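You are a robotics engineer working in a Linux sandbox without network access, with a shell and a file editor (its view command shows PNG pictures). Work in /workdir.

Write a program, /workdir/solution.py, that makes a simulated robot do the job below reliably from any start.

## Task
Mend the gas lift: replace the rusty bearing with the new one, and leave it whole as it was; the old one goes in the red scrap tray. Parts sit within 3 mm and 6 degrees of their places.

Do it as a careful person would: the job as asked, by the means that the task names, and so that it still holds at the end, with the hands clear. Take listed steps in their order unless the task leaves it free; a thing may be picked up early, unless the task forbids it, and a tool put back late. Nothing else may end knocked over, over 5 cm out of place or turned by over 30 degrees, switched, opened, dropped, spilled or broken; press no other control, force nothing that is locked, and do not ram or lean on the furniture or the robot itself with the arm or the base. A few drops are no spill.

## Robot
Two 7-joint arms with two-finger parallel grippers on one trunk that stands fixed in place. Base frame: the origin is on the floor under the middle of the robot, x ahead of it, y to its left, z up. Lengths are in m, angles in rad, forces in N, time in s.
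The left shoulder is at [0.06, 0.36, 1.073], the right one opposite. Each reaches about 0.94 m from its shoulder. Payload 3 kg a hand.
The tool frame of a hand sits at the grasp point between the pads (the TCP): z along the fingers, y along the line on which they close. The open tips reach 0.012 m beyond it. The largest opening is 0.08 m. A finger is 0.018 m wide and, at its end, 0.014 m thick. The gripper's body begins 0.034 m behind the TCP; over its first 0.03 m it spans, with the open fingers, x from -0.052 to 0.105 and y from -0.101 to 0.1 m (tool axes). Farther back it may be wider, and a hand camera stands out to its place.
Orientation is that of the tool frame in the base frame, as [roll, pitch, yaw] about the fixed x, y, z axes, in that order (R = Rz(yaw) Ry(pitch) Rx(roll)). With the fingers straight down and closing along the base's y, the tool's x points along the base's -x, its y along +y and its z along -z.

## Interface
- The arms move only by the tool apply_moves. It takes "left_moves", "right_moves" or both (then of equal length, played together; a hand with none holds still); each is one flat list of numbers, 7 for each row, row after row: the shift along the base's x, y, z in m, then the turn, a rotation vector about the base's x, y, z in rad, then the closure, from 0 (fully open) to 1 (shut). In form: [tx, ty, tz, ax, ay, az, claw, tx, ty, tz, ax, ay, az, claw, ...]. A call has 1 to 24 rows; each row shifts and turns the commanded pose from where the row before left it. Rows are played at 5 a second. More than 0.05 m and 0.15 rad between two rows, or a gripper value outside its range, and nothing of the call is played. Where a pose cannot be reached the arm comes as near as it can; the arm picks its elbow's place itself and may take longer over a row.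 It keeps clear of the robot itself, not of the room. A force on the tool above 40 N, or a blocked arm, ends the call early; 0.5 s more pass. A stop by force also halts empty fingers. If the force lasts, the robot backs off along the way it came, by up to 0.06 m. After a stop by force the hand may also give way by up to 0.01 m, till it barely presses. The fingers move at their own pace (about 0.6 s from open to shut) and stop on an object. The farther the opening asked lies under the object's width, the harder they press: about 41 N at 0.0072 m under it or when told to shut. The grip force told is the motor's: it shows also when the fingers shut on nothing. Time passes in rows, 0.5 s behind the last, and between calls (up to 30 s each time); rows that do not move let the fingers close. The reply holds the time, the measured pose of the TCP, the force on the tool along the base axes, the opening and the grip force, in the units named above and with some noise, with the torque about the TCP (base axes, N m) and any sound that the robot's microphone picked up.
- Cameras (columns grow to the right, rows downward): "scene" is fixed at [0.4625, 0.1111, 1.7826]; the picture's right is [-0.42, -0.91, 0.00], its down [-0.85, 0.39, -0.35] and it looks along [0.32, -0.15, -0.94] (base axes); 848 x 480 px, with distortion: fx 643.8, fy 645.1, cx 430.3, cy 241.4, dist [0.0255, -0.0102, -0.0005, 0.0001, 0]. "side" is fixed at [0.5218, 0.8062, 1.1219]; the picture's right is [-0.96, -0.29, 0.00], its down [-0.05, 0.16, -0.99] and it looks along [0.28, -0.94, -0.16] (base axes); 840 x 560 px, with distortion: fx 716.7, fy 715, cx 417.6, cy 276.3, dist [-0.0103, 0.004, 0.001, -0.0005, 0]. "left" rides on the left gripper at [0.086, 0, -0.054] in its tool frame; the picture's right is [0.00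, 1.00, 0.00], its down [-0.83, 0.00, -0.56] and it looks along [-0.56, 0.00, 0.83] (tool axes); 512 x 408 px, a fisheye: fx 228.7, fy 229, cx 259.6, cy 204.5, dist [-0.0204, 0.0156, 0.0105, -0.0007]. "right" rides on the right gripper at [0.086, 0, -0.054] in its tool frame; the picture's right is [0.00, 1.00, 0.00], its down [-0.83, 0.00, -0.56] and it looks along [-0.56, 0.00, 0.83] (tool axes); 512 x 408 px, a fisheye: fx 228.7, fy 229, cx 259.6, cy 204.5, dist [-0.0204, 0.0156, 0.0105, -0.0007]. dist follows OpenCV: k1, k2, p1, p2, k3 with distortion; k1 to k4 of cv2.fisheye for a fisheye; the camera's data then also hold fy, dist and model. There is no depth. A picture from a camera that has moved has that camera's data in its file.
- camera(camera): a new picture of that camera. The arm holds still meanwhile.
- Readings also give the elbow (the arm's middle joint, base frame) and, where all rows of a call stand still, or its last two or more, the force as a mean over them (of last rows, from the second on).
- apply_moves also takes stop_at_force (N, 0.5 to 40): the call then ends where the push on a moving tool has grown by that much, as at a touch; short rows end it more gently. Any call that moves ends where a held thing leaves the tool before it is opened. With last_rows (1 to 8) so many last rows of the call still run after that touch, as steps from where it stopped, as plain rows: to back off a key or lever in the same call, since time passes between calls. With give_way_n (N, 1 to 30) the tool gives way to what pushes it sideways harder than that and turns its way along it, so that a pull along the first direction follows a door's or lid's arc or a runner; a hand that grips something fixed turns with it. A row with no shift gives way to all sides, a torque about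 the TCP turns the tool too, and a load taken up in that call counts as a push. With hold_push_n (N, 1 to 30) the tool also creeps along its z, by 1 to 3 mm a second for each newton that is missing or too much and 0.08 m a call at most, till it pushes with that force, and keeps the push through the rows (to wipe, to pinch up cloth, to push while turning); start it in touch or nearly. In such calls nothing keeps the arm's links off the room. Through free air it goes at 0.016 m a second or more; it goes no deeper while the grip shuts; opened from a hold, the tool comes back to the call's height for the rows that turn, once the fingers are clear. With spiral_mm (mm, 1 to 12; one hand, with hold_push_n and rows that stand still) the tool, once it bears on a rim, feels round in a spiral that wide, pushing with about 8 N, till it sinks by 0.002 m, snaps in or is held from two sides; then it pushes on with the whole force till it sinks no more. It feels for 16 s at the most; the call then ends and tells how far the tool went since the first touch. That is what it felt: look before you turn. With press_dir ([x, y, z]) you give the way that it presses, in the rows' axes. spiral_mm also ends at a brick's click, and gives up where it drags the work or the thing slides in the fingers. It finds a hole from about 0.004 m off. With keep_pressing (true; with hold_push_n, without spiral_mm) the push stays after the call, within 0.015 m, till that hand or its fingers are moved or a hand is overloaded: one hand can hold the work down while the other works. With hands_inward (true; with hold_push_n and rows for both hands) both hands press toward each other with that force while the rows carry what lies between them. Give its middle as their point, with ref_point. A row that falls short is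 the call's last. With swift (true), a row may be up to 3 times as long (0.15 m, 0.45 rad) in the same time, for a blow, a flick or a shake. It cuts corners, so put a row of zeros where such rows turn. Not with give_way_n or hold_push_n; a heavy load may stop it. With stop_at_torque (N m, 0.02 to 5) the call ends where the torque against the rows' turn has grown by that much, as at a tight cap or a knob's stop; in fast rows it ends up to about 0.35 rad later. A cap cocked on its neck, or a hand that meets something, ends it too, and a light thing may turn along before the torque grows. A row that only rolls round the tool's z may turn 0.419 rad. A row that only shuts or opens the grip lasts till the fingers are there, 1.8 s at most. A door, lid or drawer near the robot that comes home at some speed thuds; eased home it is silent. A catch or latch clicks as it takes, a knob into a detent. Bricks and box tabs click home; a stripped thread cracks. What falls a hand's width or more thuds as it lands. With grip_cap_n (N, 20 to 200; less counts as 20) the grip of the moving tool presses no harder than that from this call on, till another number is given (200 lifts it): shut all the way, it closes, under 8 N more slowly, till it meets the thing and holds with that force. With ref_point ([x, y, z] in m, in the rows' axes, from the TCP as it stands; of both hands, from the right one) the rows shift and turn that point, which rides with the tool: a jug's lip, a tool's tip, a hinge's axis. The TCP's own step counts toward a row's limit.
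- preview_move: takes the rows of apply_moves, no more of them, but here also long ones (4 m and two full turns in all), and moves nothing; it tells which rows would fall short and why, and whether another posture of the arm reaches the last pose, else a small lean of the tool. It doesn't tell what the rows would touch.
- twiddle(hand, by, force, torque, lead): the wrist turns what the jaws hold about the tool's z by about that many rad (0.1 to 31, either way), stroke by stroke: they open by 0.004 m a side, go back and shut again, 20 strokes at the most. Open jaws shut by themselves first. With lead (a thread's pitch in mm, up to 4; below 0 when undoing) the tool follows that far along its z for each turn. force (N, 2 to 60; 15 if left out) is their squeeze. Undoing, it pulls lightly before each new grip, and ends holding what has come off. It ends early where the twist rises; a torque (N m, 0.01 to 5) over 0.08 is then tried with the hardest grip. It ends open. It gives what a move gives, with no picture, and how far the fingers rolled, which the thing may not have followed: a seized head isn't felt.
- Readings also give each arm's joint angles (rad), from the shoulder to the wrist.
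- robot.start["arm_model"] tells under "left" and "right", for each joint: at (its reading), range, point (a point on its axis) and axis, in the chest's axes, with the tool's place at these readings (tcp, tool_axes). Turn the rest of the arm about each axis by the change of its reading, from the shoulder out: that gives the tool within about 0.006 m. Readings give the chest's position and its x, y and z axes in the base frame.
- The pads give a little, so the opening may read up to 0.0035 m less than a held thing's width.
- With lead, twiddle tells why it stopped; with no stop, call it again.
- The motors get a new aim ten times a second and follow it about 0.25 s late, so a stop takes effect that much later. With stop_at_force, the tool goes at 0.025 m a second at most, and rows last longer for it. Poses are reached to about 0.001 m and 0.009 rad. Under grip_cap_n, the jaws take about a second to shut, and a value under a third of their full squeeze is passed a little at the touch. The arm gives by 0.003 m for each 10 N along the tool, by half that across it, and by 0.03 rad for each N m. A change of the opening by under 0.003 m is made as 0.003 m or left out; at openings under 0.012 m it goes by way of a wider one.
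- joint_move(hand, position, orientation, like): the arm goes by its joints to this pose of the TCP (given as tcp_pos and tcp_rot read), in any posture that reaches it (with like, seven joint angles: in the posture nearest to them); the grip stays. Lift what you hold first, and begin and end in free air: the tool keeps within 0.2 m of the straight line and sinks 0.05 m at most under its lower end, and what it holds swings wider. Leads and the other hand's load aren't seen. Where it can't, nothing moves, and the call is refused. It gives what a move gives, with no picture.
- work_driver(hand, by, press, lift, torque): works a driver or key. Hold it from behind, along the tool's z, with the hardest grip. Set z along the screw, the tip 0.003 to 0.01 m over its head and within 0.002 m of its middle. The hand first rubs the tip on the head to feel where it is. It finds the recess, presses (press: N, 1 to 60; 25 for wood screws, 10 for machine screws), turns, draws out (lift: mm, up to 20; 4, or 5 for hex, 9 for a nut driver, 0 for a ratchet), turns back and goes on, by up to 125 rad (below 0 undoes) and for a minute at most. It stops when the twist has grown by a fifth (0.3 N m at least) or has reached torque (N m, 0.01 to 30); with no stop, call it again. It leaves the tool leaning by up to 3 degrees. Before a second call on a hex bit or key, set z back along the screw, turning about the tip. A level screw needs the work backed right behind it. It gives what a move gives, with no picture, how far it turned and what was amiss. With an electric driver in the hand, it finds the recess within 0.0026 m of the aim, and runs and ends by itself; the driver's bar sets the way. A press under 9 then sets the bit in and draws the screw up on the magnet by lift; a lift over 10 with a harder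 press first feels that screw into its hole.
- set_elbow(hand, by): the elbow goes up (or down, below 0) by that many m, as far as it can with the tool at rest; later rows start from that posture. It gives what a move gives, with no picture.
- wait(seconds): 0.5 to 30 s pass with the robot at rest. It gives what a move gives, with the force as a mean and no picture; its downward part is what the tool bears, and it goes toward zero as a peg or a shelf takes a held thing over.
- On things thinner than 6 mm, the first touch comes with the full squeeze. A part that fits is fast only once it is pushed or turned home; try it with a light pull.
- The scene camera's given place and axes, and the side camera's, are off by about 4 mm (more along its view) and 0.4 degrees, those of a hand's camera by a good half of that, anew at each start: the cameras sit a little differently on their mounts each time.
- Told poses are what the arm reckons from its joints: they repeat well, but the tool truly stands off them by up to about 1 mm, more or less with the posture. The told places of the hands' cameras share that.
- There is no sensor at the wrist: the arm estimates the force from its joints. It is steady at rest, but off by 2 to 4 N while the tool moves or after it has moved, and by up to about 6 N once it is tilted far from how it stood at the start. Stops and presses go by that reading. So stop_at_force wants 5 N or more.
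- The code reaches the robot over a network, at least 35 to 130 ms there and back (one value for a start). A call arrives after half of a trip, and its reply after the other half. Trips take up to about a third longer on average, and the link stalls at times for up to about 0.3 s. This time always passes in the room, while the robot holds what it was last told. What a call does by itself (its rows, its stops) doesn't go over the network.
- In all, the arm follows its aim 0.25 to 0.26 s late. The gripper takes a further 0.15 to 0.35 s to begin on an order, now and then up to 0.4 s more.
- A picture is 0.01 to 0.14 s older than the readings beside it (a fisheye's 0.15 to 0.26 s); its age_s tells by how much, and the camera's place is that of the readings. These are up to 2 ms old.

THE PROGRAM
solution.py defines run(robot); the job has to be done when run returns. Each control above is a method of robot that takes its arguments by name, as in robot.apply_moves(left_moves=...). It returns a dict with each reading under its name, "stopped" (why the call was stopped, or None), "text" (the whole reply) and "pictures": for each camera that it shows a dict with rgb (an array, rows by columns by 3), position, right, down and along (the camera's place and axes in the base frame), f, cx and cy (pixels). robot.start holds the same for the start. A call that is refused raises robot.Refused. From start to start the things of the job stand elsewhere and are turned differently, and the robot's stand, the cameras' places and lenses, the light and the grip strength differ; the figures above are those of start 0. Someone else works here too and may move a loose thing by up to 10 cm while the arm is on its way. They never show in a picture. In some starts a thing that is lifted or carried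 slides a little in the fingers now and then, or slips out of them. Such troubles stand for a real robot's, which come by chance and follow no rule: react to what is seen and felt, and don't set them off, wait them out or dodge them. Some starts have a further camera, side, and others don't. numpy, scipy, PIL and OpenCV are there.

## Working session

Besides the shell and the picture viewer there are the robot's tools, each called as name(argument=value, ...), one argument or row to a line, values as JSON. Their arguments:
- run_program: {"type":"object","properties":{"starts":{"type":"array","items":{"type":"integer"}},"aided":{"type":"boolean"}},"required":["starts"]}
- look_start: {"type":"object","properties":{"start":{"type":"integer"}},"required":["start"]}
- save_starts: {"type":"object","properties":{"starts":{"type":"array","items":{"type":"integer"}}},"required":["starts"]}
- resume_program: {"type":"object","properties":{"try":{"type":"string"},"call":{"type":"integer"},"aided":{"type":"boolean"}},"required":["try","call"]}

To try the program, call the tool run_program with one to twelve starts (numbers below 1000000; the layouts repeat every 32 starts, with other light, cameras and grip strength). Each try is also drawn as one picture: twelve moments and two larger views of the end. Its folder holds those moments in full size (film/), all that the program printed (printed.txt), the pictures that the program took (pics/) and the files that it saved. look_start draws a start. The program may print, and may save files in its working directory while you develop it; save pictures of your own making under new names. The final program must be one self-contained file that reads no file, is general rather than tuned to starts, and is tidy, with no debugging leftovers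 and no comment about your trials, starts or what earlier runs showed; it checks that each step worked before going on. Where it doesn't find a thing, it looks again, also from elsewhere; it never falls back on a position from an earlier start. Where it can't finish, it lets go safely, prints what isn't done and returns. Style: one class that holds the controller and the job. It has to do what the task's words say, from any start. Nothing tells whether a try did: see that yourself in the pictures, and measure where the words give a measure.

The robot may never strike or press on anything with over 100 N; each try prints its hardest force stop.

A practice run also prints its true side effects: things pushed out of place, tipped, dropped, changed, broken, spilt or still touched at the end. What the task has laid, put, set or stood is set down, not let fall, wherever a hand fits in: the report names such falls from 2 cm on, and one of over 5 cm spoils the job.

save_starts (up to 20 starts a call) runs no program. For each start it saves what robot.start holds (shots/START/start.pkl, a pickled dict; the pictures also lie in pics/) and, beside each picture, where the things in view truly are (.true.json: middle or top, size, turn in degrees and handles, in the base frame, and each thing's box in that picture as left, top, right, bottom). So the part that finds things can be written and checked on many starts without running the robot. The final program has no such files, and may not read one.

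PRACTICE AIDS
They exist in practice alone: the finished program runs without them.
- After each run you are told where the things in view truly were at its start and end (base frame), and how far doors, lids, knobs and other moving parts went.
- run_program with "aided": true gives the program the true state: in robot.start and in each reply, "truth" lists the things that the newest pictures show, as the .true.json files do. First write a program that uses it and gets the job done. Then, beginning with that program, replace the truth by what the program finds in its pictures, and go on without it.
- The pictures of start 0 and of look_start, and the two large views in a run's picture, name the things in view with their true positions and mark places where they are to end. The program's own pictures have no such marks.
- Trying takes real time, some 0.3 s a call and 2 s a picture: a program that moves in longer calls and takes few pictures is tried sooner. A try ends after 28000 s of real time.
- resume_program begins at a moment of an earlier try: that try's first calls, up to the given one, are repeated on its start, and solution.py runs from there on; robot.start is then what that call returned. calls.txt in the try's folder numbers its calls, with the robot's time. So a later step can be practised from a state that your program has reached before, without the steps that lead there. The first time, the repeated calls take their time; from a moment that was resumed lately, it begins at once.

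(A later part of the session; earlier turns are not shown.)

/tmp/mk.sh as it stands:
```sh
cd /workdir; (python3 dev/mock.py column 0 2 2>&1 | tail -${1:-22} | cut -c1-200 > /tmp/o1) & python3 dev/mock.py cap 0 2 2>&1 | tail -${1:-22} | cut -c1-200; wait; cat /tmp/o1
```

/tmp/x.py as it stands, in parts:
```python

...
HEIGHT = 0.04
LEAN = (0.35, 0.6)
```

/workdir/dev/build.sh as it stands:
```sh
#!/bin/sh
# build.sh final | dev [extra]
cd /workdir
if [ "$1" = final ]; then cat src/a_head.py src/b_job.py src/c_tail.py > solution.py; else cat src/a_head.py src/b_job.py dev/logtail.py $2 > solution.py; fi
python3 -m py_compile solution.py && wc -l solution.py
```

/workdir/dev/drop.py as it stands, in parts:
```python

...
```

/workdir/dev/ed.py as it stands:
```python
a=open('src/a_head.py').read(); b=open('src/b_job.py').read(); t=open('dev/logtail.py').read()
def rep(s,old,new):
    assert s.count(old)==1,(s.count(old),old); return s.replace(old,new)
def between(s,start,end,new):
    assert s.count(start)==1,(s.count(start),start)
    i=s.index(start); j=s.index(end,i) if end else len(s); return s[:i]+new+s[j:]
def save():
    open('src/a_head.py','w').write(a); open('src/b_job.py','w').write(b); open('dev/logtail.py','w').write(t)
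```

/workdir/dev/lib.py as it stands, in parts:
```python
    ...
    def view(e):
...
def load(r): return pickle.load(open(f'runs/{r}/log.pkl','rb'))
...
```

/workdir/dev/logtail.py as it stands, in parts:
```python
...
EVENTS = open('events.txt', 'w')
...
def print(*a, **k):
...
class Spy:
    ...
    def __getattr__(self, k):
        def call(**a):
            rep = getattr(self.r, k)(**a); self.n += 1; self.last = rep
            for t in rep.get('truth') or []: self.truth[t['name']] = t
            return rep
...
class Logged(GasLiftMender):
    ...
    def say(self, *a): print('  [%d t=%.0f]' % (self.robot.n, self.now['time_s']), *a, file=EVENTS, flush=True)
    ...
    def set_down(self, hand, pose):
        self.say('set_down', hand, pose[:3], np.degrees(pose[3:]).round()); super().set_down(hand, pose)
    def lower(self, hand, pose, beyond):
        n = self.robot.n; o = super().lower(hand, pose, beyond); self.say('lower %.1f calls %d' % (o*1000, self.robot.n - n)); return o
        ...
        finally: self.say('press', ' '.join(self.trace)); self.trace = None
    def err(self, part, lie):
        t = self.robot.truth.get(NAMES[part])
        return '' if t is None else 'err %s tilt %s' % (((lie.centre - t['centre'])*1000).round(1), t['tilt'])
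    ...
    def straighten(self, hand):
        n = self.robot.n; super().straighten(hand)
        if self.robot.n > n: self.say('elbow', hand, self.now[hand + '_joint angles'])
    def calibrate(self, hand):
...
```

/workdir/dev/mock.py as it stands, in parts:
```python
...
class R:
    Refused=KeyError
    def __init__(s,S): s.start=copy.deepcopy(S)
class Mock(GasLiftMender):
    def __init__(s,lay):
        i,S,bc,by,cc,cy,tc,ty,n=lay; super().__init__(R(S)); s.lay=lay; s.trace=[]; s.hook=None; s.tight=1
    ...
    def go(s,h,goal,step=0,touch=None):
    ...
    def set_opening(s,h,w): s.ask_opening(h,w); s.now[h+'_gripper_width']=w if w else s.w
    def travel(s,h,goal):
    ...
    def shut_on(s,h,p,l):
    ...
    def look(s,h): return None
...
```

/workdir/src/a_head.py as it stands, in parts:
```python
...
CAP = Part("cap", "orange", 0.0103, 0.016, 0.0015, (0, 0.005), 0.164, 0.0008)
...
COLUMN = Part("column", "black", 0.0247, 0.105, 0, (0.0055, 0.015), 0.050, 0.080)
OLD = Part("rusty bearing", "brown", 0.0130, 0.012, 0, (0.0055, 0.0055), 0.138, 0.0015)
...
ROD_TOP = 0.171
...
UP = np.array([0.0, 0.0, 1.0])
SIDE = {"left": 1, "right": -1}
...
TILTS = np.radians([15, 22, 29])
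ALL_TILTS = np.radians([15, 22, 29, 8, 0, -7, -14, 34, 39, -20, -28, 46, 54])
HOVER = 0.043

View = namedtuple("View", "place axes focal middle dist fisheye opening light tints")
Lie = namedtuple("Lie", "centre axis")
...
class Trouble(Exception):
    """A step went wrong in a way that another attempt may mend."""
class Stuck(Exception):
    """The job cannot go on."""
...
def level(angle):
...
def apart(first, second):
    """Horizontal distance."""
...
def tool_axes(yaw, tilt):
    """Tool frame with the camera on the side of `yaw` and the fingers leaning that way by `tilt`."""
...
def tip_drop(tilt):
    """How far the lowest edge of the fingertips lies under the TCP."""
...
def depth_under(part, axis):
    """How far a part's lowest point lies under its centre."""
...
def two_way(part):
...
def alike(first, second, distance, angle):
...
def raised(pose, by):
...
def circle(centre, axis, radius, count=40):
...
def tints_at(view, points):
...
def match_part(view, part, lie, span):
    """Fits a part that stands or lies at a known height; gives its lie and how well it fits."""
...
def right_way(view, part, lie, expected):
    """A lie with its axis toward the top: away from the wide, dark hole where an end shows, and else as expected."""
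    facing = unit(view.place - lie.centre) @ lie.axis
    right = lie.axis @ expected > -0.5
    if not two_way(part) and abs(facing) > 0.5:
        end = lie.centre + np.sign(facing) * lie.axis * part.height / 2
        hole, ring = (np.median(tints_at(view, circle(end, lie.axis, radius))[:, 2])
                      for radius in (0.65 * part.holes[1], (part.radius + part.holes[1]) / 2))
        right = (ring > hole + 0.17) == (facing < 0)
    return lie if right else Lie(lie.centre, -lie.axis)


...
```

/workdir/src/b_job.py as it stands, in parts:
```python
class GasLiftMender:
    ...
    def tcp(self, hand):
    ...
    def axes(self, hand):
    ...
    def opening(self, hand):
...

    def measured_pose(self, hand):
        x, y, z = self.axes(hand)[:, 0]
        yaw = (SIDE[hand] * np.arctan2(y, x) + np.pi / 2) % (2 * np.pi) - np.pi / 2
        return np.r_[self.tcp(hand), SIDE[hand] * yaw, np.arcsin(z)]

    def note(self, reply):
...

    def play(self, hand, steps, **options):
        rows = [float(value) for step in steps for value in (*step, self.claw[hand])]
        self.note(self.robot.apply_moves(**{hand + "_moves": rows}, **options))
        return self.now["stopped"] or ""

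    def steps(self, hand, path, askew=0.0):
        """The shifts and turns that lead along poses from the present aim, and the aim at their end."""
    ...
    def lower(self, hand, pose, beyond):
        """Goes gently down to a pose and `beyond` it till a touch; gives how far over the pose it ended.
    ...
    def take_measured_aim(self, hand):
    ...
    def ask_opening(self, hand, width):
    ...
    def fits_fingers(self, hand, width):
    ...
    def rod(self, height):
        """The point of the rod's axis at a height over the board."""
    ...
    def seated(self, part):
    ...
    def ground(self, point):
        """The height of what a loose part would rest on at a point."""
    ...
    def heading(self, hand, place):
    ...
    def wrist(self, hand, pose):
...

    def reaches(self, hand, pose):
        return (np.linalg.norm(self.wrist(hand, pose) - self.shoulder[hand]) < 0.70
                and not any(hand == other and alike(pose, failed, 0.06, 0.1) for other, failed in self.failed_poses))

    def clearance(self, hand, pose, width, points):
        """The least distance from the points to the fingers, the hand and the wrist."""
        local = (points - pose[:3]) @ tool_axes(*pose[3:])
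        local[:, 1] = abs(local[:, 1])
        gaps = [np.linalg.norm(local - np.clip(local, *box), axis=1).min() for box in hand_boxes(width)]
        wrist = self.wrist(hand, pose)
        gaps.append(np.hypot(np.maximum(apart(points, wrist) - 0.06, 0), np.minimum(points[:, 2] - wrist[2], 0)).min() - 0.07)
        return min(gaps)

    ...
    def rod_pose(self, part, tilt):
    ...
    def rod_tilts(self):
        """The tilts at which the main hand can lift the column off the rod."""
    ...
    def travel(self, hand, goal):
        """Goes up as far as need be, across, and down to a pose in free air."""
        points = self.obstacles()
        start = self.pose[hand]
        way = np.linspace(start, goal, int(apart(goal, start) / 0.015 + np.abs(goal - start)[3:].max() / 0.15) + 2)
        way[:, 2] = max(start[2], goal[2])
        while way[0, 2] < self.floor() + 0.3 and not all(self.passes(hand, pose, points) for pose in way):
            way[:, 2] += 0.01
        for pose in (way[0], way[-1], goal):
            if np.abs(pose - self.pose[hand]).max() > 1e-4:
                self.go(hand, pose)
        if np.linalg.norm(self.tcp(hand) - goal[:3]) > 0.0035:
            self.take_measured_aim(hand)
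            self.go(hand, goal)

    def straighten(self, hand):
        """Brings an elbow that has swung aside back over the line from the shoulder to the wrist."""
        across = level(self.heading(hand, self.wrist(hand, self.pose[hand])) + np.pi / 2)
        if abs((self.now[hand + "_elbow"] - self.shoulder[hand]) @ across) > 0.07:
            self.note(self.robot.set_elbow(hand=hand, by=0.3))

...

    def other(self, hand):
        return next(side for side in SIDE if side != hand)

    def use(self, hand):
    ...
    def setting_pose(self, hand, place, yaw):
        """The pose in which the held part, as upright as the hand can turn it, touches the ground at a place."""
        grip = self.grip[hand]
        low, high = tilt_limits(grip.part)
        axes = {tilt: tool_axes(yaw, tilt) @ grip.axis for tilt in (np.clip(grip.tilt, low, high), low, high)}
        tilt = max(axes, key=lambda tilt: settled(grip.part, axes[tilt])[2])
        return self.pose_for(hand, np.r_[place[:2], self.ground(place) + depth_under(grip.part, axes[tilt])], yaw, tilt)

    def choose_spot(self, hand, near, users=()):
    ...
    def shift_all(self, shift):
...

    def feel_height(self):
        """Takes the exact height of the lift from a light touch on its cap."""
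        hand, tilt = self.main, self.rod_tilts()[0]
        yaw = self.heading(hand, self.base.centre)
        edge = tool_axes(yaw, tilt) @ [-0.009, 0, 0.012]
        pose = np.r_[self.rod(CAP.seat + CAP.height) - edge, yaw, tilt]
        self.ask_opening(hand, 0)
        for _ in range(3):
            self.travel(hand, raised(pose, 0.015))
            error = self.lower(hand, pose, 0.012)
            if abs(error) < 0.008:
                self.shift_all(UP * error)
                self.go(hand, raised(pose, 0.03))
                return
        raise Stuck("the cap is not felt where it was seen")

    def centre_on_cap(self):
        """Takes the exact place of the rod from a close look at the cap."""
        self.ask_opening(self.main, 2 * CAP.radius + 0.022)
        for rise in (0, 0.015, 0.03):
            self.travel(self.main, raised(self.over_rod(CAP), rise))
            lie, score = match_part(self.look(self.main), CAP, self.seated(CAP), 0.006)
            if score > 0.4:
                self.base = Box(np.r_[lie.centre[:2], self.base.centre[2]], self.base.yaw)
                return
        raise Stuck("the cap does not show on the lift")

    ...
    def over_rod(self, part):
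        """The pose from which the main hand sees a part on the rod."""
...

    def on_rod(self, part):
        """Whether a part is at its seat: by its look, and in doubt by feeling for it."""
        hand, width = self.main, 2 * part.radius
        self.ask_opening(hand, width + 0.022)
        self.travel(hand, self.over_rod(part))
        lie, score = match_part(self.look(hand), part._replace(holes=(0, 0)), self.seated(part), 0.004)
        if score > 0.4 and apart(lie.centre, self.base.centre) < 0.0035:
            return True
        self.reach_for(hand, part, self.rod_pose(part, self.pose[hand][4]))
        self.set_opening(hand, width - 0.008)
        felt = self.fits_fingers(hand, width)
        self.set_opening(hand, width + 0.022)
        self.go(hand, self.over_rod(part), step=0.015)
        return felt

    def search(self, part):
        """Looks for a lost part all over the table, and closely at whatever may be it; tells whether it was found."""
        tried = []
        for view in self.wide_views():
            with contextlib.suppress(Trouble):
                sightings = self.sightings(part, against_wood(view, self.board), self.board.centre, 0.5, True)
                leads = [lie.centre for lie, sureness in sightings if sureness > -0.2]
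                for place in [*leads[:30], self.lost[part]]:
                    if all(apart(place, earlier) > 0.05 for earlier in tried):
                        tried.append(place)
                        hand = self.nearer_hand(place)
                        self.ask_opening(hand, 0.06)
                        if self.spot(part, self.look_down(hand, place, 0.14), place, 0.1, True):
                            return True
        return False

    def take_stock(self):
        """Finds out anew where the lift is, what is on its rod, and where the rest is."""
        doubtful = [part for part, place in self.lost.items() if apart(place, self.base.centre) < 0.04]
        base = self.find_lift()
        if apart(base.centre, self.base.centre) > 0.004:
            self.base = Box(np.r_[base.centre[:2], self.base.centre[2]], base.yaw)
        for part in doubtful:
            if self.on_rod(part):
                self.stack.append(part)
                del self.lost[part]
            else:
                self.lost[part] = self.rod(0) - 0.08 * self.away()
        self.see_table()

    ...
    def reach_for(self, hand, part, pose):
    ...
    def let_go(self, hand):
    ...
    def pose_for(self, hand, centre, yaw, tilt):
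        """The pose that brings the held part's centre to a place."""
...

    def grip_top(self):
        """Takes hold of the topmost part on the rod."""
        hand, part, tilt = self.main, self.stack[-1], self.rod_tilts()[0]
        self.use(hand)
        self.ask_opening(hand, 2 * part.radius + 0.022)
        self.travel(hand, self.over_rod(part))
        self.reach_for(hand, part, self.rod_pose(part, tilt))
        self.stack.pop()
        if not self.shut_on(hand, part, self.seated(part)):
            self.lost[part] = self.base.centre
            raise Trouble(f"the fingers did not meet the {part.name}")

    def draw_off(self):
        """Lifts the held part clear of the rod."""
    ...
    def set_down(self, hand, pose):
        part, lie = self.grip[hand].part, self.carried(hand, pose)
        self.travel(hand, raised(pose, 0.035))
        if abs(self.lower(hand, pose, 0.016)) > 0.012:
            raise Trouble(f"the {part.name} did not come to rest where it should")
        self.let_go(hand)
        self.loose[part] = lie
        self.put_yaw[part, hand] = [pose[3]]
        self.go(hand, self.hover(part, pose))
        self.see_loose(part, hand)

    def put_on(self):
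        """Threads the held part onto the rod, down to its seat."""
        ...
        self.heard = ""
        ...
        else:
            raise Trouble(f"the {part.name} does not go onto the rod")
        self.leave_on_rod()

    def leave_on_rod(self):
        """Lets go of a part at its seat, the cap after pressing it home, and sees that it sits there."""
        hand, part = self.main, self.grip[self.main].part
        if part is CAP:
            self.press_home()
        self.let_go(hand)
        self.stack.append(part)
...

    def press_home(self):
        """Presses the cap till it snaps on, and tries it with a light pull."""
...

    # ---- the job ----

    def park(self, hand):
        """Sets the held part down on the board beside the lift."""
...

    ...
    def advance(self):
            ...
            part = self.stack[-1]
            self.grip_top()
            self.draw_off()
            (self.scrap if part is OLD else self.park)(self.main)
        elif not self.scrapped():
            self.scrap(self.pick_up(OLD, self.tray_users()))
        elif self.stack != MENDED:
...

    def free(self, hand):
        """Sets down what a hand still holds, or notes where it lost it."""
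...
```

```bash
cd /workdir && python3 - <<'E'
exec(open('dev/ed.py').read())
a=rep(a,'''        hole, ring = (np.median(tints_at(view, circle(end, lie.axis, radius))[:, 2])
                      for radius in (0.65 * part.holes[1], (part.radius + part.holes[1]) / 2))
        right = (ring > hole + 0.17) == (facing < 0)''','''        hole, ring = (np.exp(np.median(tints_at(view, circle(end, lie.axis, radius))[:, 2]))
                      for radius in (0.65 * part.holes[1], (part.radius + part.holes[1]) / 2))
        right = (ring > hole + 0.08) == (facing < 0)''')
a=rep(a,'''HOVER = 0.043
''','''HOVER = 0.043
RESTING_JOINTS = [0.0, -0.7, 0.0, 2.7, 0.0, 0.9, -3.1]
''')
b=between(b,'    def reaches(self','    def clearance(','''    def reaches(self, hand, pose):
        """Whether a pose is near enough, does not bend the wrist back, and is unlike those that have failed."""
        return (np.linalg.norm(self.wrist(hand, pose) - self.shoulder[hand]) < 0.70
                and tool_axes(*pose[3:])[:, 2] @ level(self.heading(hand, pose)) < 0.66
                and not any(hand == other and alike(pose, failed, 0.06, 0.1) for other, failed in self.failed_poses))

''')
b=rep(b,'''    def play(self, hand, steps, **options):
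        rows = [float(value) for step in steps for value in (*step, self.claw[hand])]
        self.note(self.robot.apply_moves(**{hand + "_moves": rows}, **options))
''','''    def rows(self, hand, steps):
        return {hand + "_moves": [float(value) for step in steps for value in (*step, self.claw[hand])]}

    def play(self, hand, steps, **options):
        self.note(self.robot.apply_moves(**self.rows(hand, steps), **options))
''')
b=rep(b,'''        for pose in (way[0], way[-1], goal):
''','''        steps, _ = self.steps(hand, [*np.linspace(way[0], way[-1], 12), goal])
        if "fall short" in self.robot.preview_move(**self.rows(hand, steps))["text"]:
            self.failed_poses.append((hand, goal))
            raise Trouble(f"the {hand} arm would fall short")
        for pose in (way[0], way[-1], goal):
''')
b=between(b,'    def straighten(self','    def other(self','''    def resting_pose(self, hand):
        """Up and out at a hand's own side, clear of the other one and of the scene camera's view."""
        place = self.shoulder[hand] + [0.36, SIDE[hand] * 0.08, 0.02]
        return np.r_[place, self.heading(hand, place), TILTS[0]]

    def rise(self, hand, height):
        if self.pose[hand][2] < height:
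            self.go(hand, raised(self.pose[hand], height - self.pose[hand][2]))

    def unwind(self, hand):
        """Takes an arm whose joints have wound up near their ends back to its resting posture."""
        if np.abs(self.now[hand + "_joint angles"][:5:2]).max() > 2.4:
            goal = self.resting_pose(hand)
            with contextlib.suppress(Trouble):
                self.rise(hand, goal[2])
            angles = Rotation.from_matrix(tool_axes(*goal[3:])).as_euler("xyz")
            self.note(self.robot.joint_move(hand=hand, position=goal[:3].tolist(), orientation=angles.tolist(),
                                            like=RESTING_JOINTS))
            self.pose[hand] = goal
            self.take_measured_aim(hand)

    def straighten(self, hand):
        """Brings an elbow that has swung aside back over the line from the shoulder to the wrist."""
        self.unwind(hand)
        across = level(self.heading(hand, self.wrist(hand, self.pose[hand])) + np.pi / 2)
        if abs((self.now[hand + "_elbow"] - self.shoulder[hand]) @ across) > 0.07 and self.pose[hand][4] < 0.9:
            self.note(self.robot.set_elbow(hand=hand, by=0.3))

    def rest(self, hand):
        goal = self.resting_pose(hand)
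        if np.abs(goal - self.pose[hand]).max() > 0.01:
            self.rise(hand, goal[2] - 0.08)
            self.go(hand, goal, step=0.045)
            self.straighten(hand)

''')
b=between(b,'    def on_rod(self','    def search(self','''    def open_over_rod(self, part):
        self.ask_opening(self.main, 2 * part.radius + 0.022)
        self.travel(self.main, self.over_rod(part))

    def feel_for(self, part, rise):
        """Closes the fingers part way round the rod, `rise` over a part's seat; tells whether they meet the part."""
        self.reach_for(self.main, part, raised(self.rod_pose(part, self.pose[self.main][4]), rise))
        self.set_opening(self.main, 2 * part.radius - 0.008)
        return self.fits_fingers(self.main, 2 * part.radius)

    def on_rod(self, part):
        """Whether a part is at its seat: by its look, and in doubt by feeling for it."""
        self.open_over_rod(part)
        lie, score = match_part(self.look(self.main), part._replace(holes=(0, 0)), self.seated(part), 0.004)
        if score > 0.4 and apart(lie.centre, self.base.centre) < 0.0035:
            return True
        felt = self.feel_for(part, 0)
        self.set_opening(self.main, 2 * part.radius + 0.022)
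        self.go(self.main, self.over_rod(part), step=0.015)
        return felt

    def take_from_tip(self, part):
        """Takes hold of a ring that has caught on the rod's tip; tells whether it was there."""
        self.open_over_rod(part)
        rise = ROD_TOP - 0.006 - part.seat
        return self.feel_for(part, rise) and self.shut_on(self.main, part, Lie(self.rod(ROD_TOP), UP))

''')
b=rep(b,'''            if self.on_rod(part):
                self.stack.append(part)
''','''            if two_way(part) and self.take_from_tip(part):
                del self.lost[part]
                self.free(self.main)
            elif self.on_rod(part):
                self.stack.append(part)
''')
b=between(b,'    def grip_top(self','        self.stack.pop()','''    def grip_top(self):
        """Takes hold of the topmost part on the rod; of the bearing, which overhangs its seat, by its whole height."""
        hand, part = self.main, self.stack[-1]
        self.use(hand)
        self.open_over_rod(part)
        self.reach_for(hand, part, raised(self.rod_pose(part, self.pose[hand][4]), -0.007 * (part is OLD)))
''')
b=rep(b,'''        return self.pose_for(hand, np.r_[place[:2], self.ground(place) + depth_under(grip.part, axes[tilt])], yaw, tilt)
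''','''        pose = self.pose_for(hand, np.r_[place[:2], self.ground(place) + depth_under(grip.part, axes[tilt])], yaw, tilt)
        return raised(pose, max(0, self.ground(place) + tip_drop(tilt) - pose[2]))
''')
b=rep(b,'''                self.draw_off()
            self.park(hand)
''','''                self.draw_off()
            self.unwind(hand)
            self.park(hand)
''')
b=rep(b,'''        self.ask_opening(self.main, 2 * CAP.radius + 0.022)
        for rise in (0, 0.015, 0.03):
            self.travel(self.main, raised(self.over_rod(CAP), rise))
''','''        self.ask_opening(self.main, 2 * CAP.radius + 0.022)
        for rise in (0, 0.015, 0.03):
            self.travel(self.main, raised(self.over_rod(CAP), rise))
''')
t=rep(t,"rep = getattr(self.r, k)(**a); self.n += 1; self.last = rep","rep = getattr(self.r, k)(**a); self.n += 1; self.last = rep\n            if k == 'joint_move' or (k == 'preview_move' and 'fall short' in rep['text']): print('  ', k, rep['text'][:200] if k[0] == 'p' else '', file=EVENTS)")
t=rep(t,"self.say('set_down', hand, pose[:3], np.degrees(pose[3:]).round()); super().set_down(hand, pose)","self.say('set_down', hand, pose[:3], np.degrees(pose[3:]).round()); super().set_down(hand, pose)\n        if pose[4] > .6 or pose[4] < 0: self.say('joints', self.now[hand + '_joint angles'])")
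save()
m=open('dev/mock.py').read()
m=m.replace("    def __init__(s,S): s.start=copy.deepcopy(S)\n","    def __init__(s,S): s.start=copy.deepcopy(S)\n    def preview_move(s,**k): return {'text':''}\n")
open('dev/mock.py','w').write(m)
import glob,pickle,numpy as np
mx=[]
for f in glob.glob('runs/0[12][0-9]_*/log.pkl'):
    L=pickle.load(open(f,'rb'))
    if L: mx.append((round(float(max(np.abs(e['now'][h+'_joint angles'][:5:2]).max() for e in L for h in('left','right'))),1),f[5:16]))
print(sorted(mx)[::-1][:10])
E
python3 dev/mock.py plain | tail -5 | cut -c1-200; cat /tmp/mk.sh
```

```text
[(2.8, '020_start20'), (1.3, '016_start17'), (1.2, '015_start11'), (1.0, '019_start19'), (1.0, '016_start19'), (1.0, '016_start14'), (1.0, '013_start5/'), (0.9, '016_start16'), (0.9, '013_start9/'), (0.9, '013_start7/')]
20 None ['rus:l-23/14', 'rus:r24/14', 'new:r-83/0', 'new:l-35/14', 'col:l-11/14', 'was:l-13/14', 'cap:l-27/14'] 1.0
25 None ['rus:l-24/14', 'rus:r26/14', 'new:r12/14', 'new:l-35/14', 'col:l-12/14', 'was:l-15/14', 'cap:l-27/14'] 1.0
cd /workdir; (python3 dev/mock.py column 0 2 2>&1 | tail -${1:-22} | cut -c1-200 > /tmp/o1) & python3 dev/mock.py cap 0 2 2>&1 | tail -${1:-22} | cut -c1-200; wait; cat /tmp/o1
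```

```bash
cd /workdir && python3 - <<'E'
exec(open('dev/ed.py').read())
b=between(b,'    def free(self, hand)','    def free_in_place','''    def free(self, hand):
        """Sets down what a hand still holds, or notes where it lost it."""
        grip = self.grip[hand]
        if grip and not self.fits_fingers(hand, grip.width):
            self.lost[grip.part] = self.tcp(hand)
            self.grip[hand], self.cap_fast = None, False
        if not self.grip[hand] and self.claw[hand] == 1:
            self.set_opening(hand, self.opening(hand) + 0.014)
        if self.grip[hand] and apart(self.tcp(hand), self.base.centre) < 0.02:
            self.draw_off()
        self.unwind(hand)
        if self.grip[hand]:
            self.park(hand)

''')
save()
E
dev/build.sh dev
```

```text
1418 solution.py
```

run_program(
  starts=[20,25,4,26,27,28],
  aided=true,
)

```text
start 20: the program ran to its end; ended at 364 s after 267 calls; force stops 0; side effects: none; picture: runs/025_start20/film.png
truly, at the start (base frame, m): clamped gas cylinder middle [0.792, 0.041, 0.834], turned -94.0 degrees; new bearing middle [0.785, -0.07, 0.755], turned -180.0 degrees; lift column middle [0.792, 0.041, 0.851], turned -94.0 degrees; nylon washer middle [0.792, 0.041, 0.908], turned -94.0 degrees; retaining cap middle [0.792, 0.041, 0.921], turned -94.0 degrees; red scrap tray top [0.764, -0.158, 0.753], turned -92.0 degrees; scrap tray middle [0.764, -0.158, 0.76], turned -92.0 degrees
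truly, at the end (base frame, m): clamped gas cylinder middle [0.792, 0.04, 0.834], turned -94.0 degrees; new bearing middle [0.792, 0.041, 0.893], turned -75.0 degrees; lift column middle [0.791, 0.041, 0.851], turned -98.0 degrees; nylon washer middle [0.791, 0.04, 0.908], turned -98.0 degrees; retaining cap middle [0.792, 0.04, 0.921], turned -95.0 degrees; rusty bearing middle [0.765, -0.159, 0.759], turned -99.0 degrees; red scrap tray top [0.764, -0.158, 0.753], turned -92.0 degrees
Trying again: stopped in row 6 (left hand): the held thing left the tool; the commanded pose is now the measured one
The gas lift is mended, and the rusty bearing is in the tray.
END 364.3 cpu 5

start 25: the program ran to its end; ended at 309 s after 237 calls; force stops 0; side effects: none; picture: runs/025_start25/film.png
truly, at the start (base frame, m): clamped gas cylinder middle [0.761, 0.041, 0.834], turned -118.0 degrees; new bearing middle [0.696, -0.22, 0.755], turned 51.0 degrees; lift column middle [0.761, 0.041, 0.851], turned -118.0 degrees; nylon washer middle [0.761, 0.041, 0.908], turned -118.0 degrees; retaining cap middle [0.761, 0.041, 0.921], turned -118.0 degrees; red scrap tray top [0.763, -0.132, 0.753], turned -176.0 degrees
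truly, at the end (base frame, m): clamped gas cylinder middle [0.762, 0.04, 0.834], turned -118.0 degrees; new bearing middle [0.762, 0.04, 0.893], turned 59.0 degrees; lift column middle [0.762, 0.041, 0.851], turned -118.0 degrees; nylon washer middle [0.761, 0.04, 0.908], turned -119.0 degrees; retaining cap middle [0.762, 0.04, 0.921], turned -119.0 degrees; rusty bearing middle [0.764, -0.131, 0.759], turned -124.0 degrees; red scrap tray top [0.763, -0.132, 0.753], turned -176.0 degrees
The gas lift is mended, and the rusty bearing is in the tray.
END 309.3 cpu 3

start 4: the program ran to its end; ended at 259 s after 192 calls; force stops 0; side effects: none; picture: runs/025_start4/film.png
truly, at the start (base frame, m): clamped gas cylinder middle [0.687, 0.248, 0.834], turned -141.0 degrees; new bearing middle [0.668, 0.049, 0.755], turned -13.0 degrees; lift column middle [0.687, 0.248, 0.851], turned -141.0 degrees; nylon washer middle [0.687, 0.248, 0.908], turned -141.0 degrees; retaining cap middle [0.687, 0.248, 0.921], turned -141.0 degrees; red scrap tray top [0.742, 0.003, 0.753], turned -89.0 degrees
truly, at the end (base frame, m): clamped gas cylinder middle [0.687, 0.248, 0.834], turned -141.0 degrees; new bearing middle [0.687, 0.248, 0.893], turned 4.0 degrees; lift column middle [0.687, 0.248, 0.851], turned -142.0 degrees; nylon washer middle [0.687, 0.249, 0.908], turned -142.0 degrees; retaining cap middle [0.687, 0.248, 0.921], turned -141.0 degrees; rusty bearing middle [0.74, 0.005, 0.759], turned -163.0 degrees; red scrap tray top [0.741, 0.002, 0.753], turned -89.0 degrees
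The gas lift is mended, and the rusty bearing is in the tray.
END 258.7 cpu 3

start 26: the program ran to its end; ended at 374 s after 288 calls; force stops 1, the hardest at 41 N; side effects: none; picture: runs/025_start26/film.png
truly, at the start (base frame, m): clamped gas cylinder middle [0.712, 0.182, 0.834], turned -104.0 degrees; new bearing middle [0.666, -0.081, 0.755], turned -95.0 degrees; lift column middle [0.712, 0.182, 0.851], turned -104.0 degrees; nylon washer middle [0.712, 0.182, 0.908], turned -104.0 degrees; retaining cap middle [0.712, 0.182, 0.921], turned -104.0 degrees; red scrap tray top [0.767, 0.019, 0.753], turned 18.0 degrees
truly, at the end (base frame, m): clamped gas cylinder middle [0.712, 0.182, 0.834], turned -104.0 degrees; new bearing middle [0.712, 0.182, 0.893], turned -74.0 degrees; lift column middle [0.713, 0.182, 0.851], turned -104.0 degrees; nylon washer middle [0.713, 0.182, 0.908], turned -106.0 degrees; retaining cap middle [0.712, 0.182, 0.921], turned -95.0 degrees; rusty bearing middle [0.766, 0.021, 0.759], turned -106.0 degrees; red scrap tray top [0.767, 0.019, 0.753], turned 18.0 degrees
Trying again: stopped in row 3 (right hand): the held thing left the tool; the commanded pose is now the measured one
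Trying again: stopped in row 1 (left hand): the force on the tool passed its limit at 41 N (the readings are from after the stop); the commanded pose is now the measured one
The gas lift is mended, and the rusty bearing is in the tray.
END 373.8 cpu 4

start 27: the program ran to its end; ended at 265 s after 193 calls; force stops 0; side effects: none; picture: runs/025_start27/film.png
truly, at the start (base frame, m): clamped gas cylinder middle [0.766, 0.105, 0.834], turned -72.0 degrees; new bearing middle [0.659, -0.057, 0.755], turned -89.0 degrees; lift column middle [0.766, 0.105, 0.851], turned -72.0 degrees; nylon washer middle [0.766, 0.105, 0.908], turned -72.0 degrees; retaining cap middle [0.766, 0.105, 0.921], turned -72.0 degrees; red scrap tray top [0.659, -0.149, 0.753], turned 162.0 degrees; scrap tray middle [0.659, -0.149, 0.76], turned 162.0 degrees
truly, at the end (base frame, m): clamped gas cylinder middle [0.766, 0.104, 0.834], turned -72.0 degrees; new bearing middle [0.766, 0.104, 0.893], turned -163.0 degrees; lift column middle [0.766, 0.104, 0.851], turned -66.0 degrees; nylon washer middle [0.766, 0.104, 0.908], turned -69.0 degrees; retaining cap middle [0.766, 0.104, 0.921], turned -68.0 degrees; rusty bearing middle [0.66, -0.15, 0.759], turned -88.0 degrees; red scrap tray top [0.659, -0.15, 0.753], turned 162.0 degrees
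The gas lift is mended, and the rusty bearing is in the tray.
END 265.1 cpu 3

start 28: the program ran to its end; ended at 293 s after 218 calls; force stops 0; side effects: none; picture: runs/025_start28/film.png
truly, at the start (base frame, m): clamped gas cylinder middle [0.749, 0.064, 0.834], turned -114.0 degrees; new bearing middle [0.669, -0.201, 0.755], turned -164.0 degrees; lift column middle [0.749, 0.064, 0.851], turned -114.0 degrees; nylon washer middle [0.749, 0.064, 0.908], turned -114.0 degrees; retaining cap middle [0.749, 0.064, 0.921], turned -114.0 degrees; red scrap tray top [0.773, -0.13, 0.753], turned 40.0 degrees
truly, at the end (base frame, m): clamped gas cylinder middle [0.749, 0.064, 0.834], turned -114.0 degrees; new bearing middle [0.75, 0.064, 0.893], turned -145.0 degrees; lift column middle [0.75, 0.064, 0.851], turned -113.0 degrees; nylon washer middle [0.75, 0.064, 0.908], turned -113.0 degrees; retaining cap middle [0.749, 0.064, 0.921], turned -114.0 degrees; rusty bearing middle [0.772, -0.13, 0.759], turned -120.0 degrees; red scrap tray top [0.773, -0.13, 0.753], turned 40.0 degrees
The gas lift is mended, and the rusty bearing is in the tray.
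END 292.9 cpu 3
```

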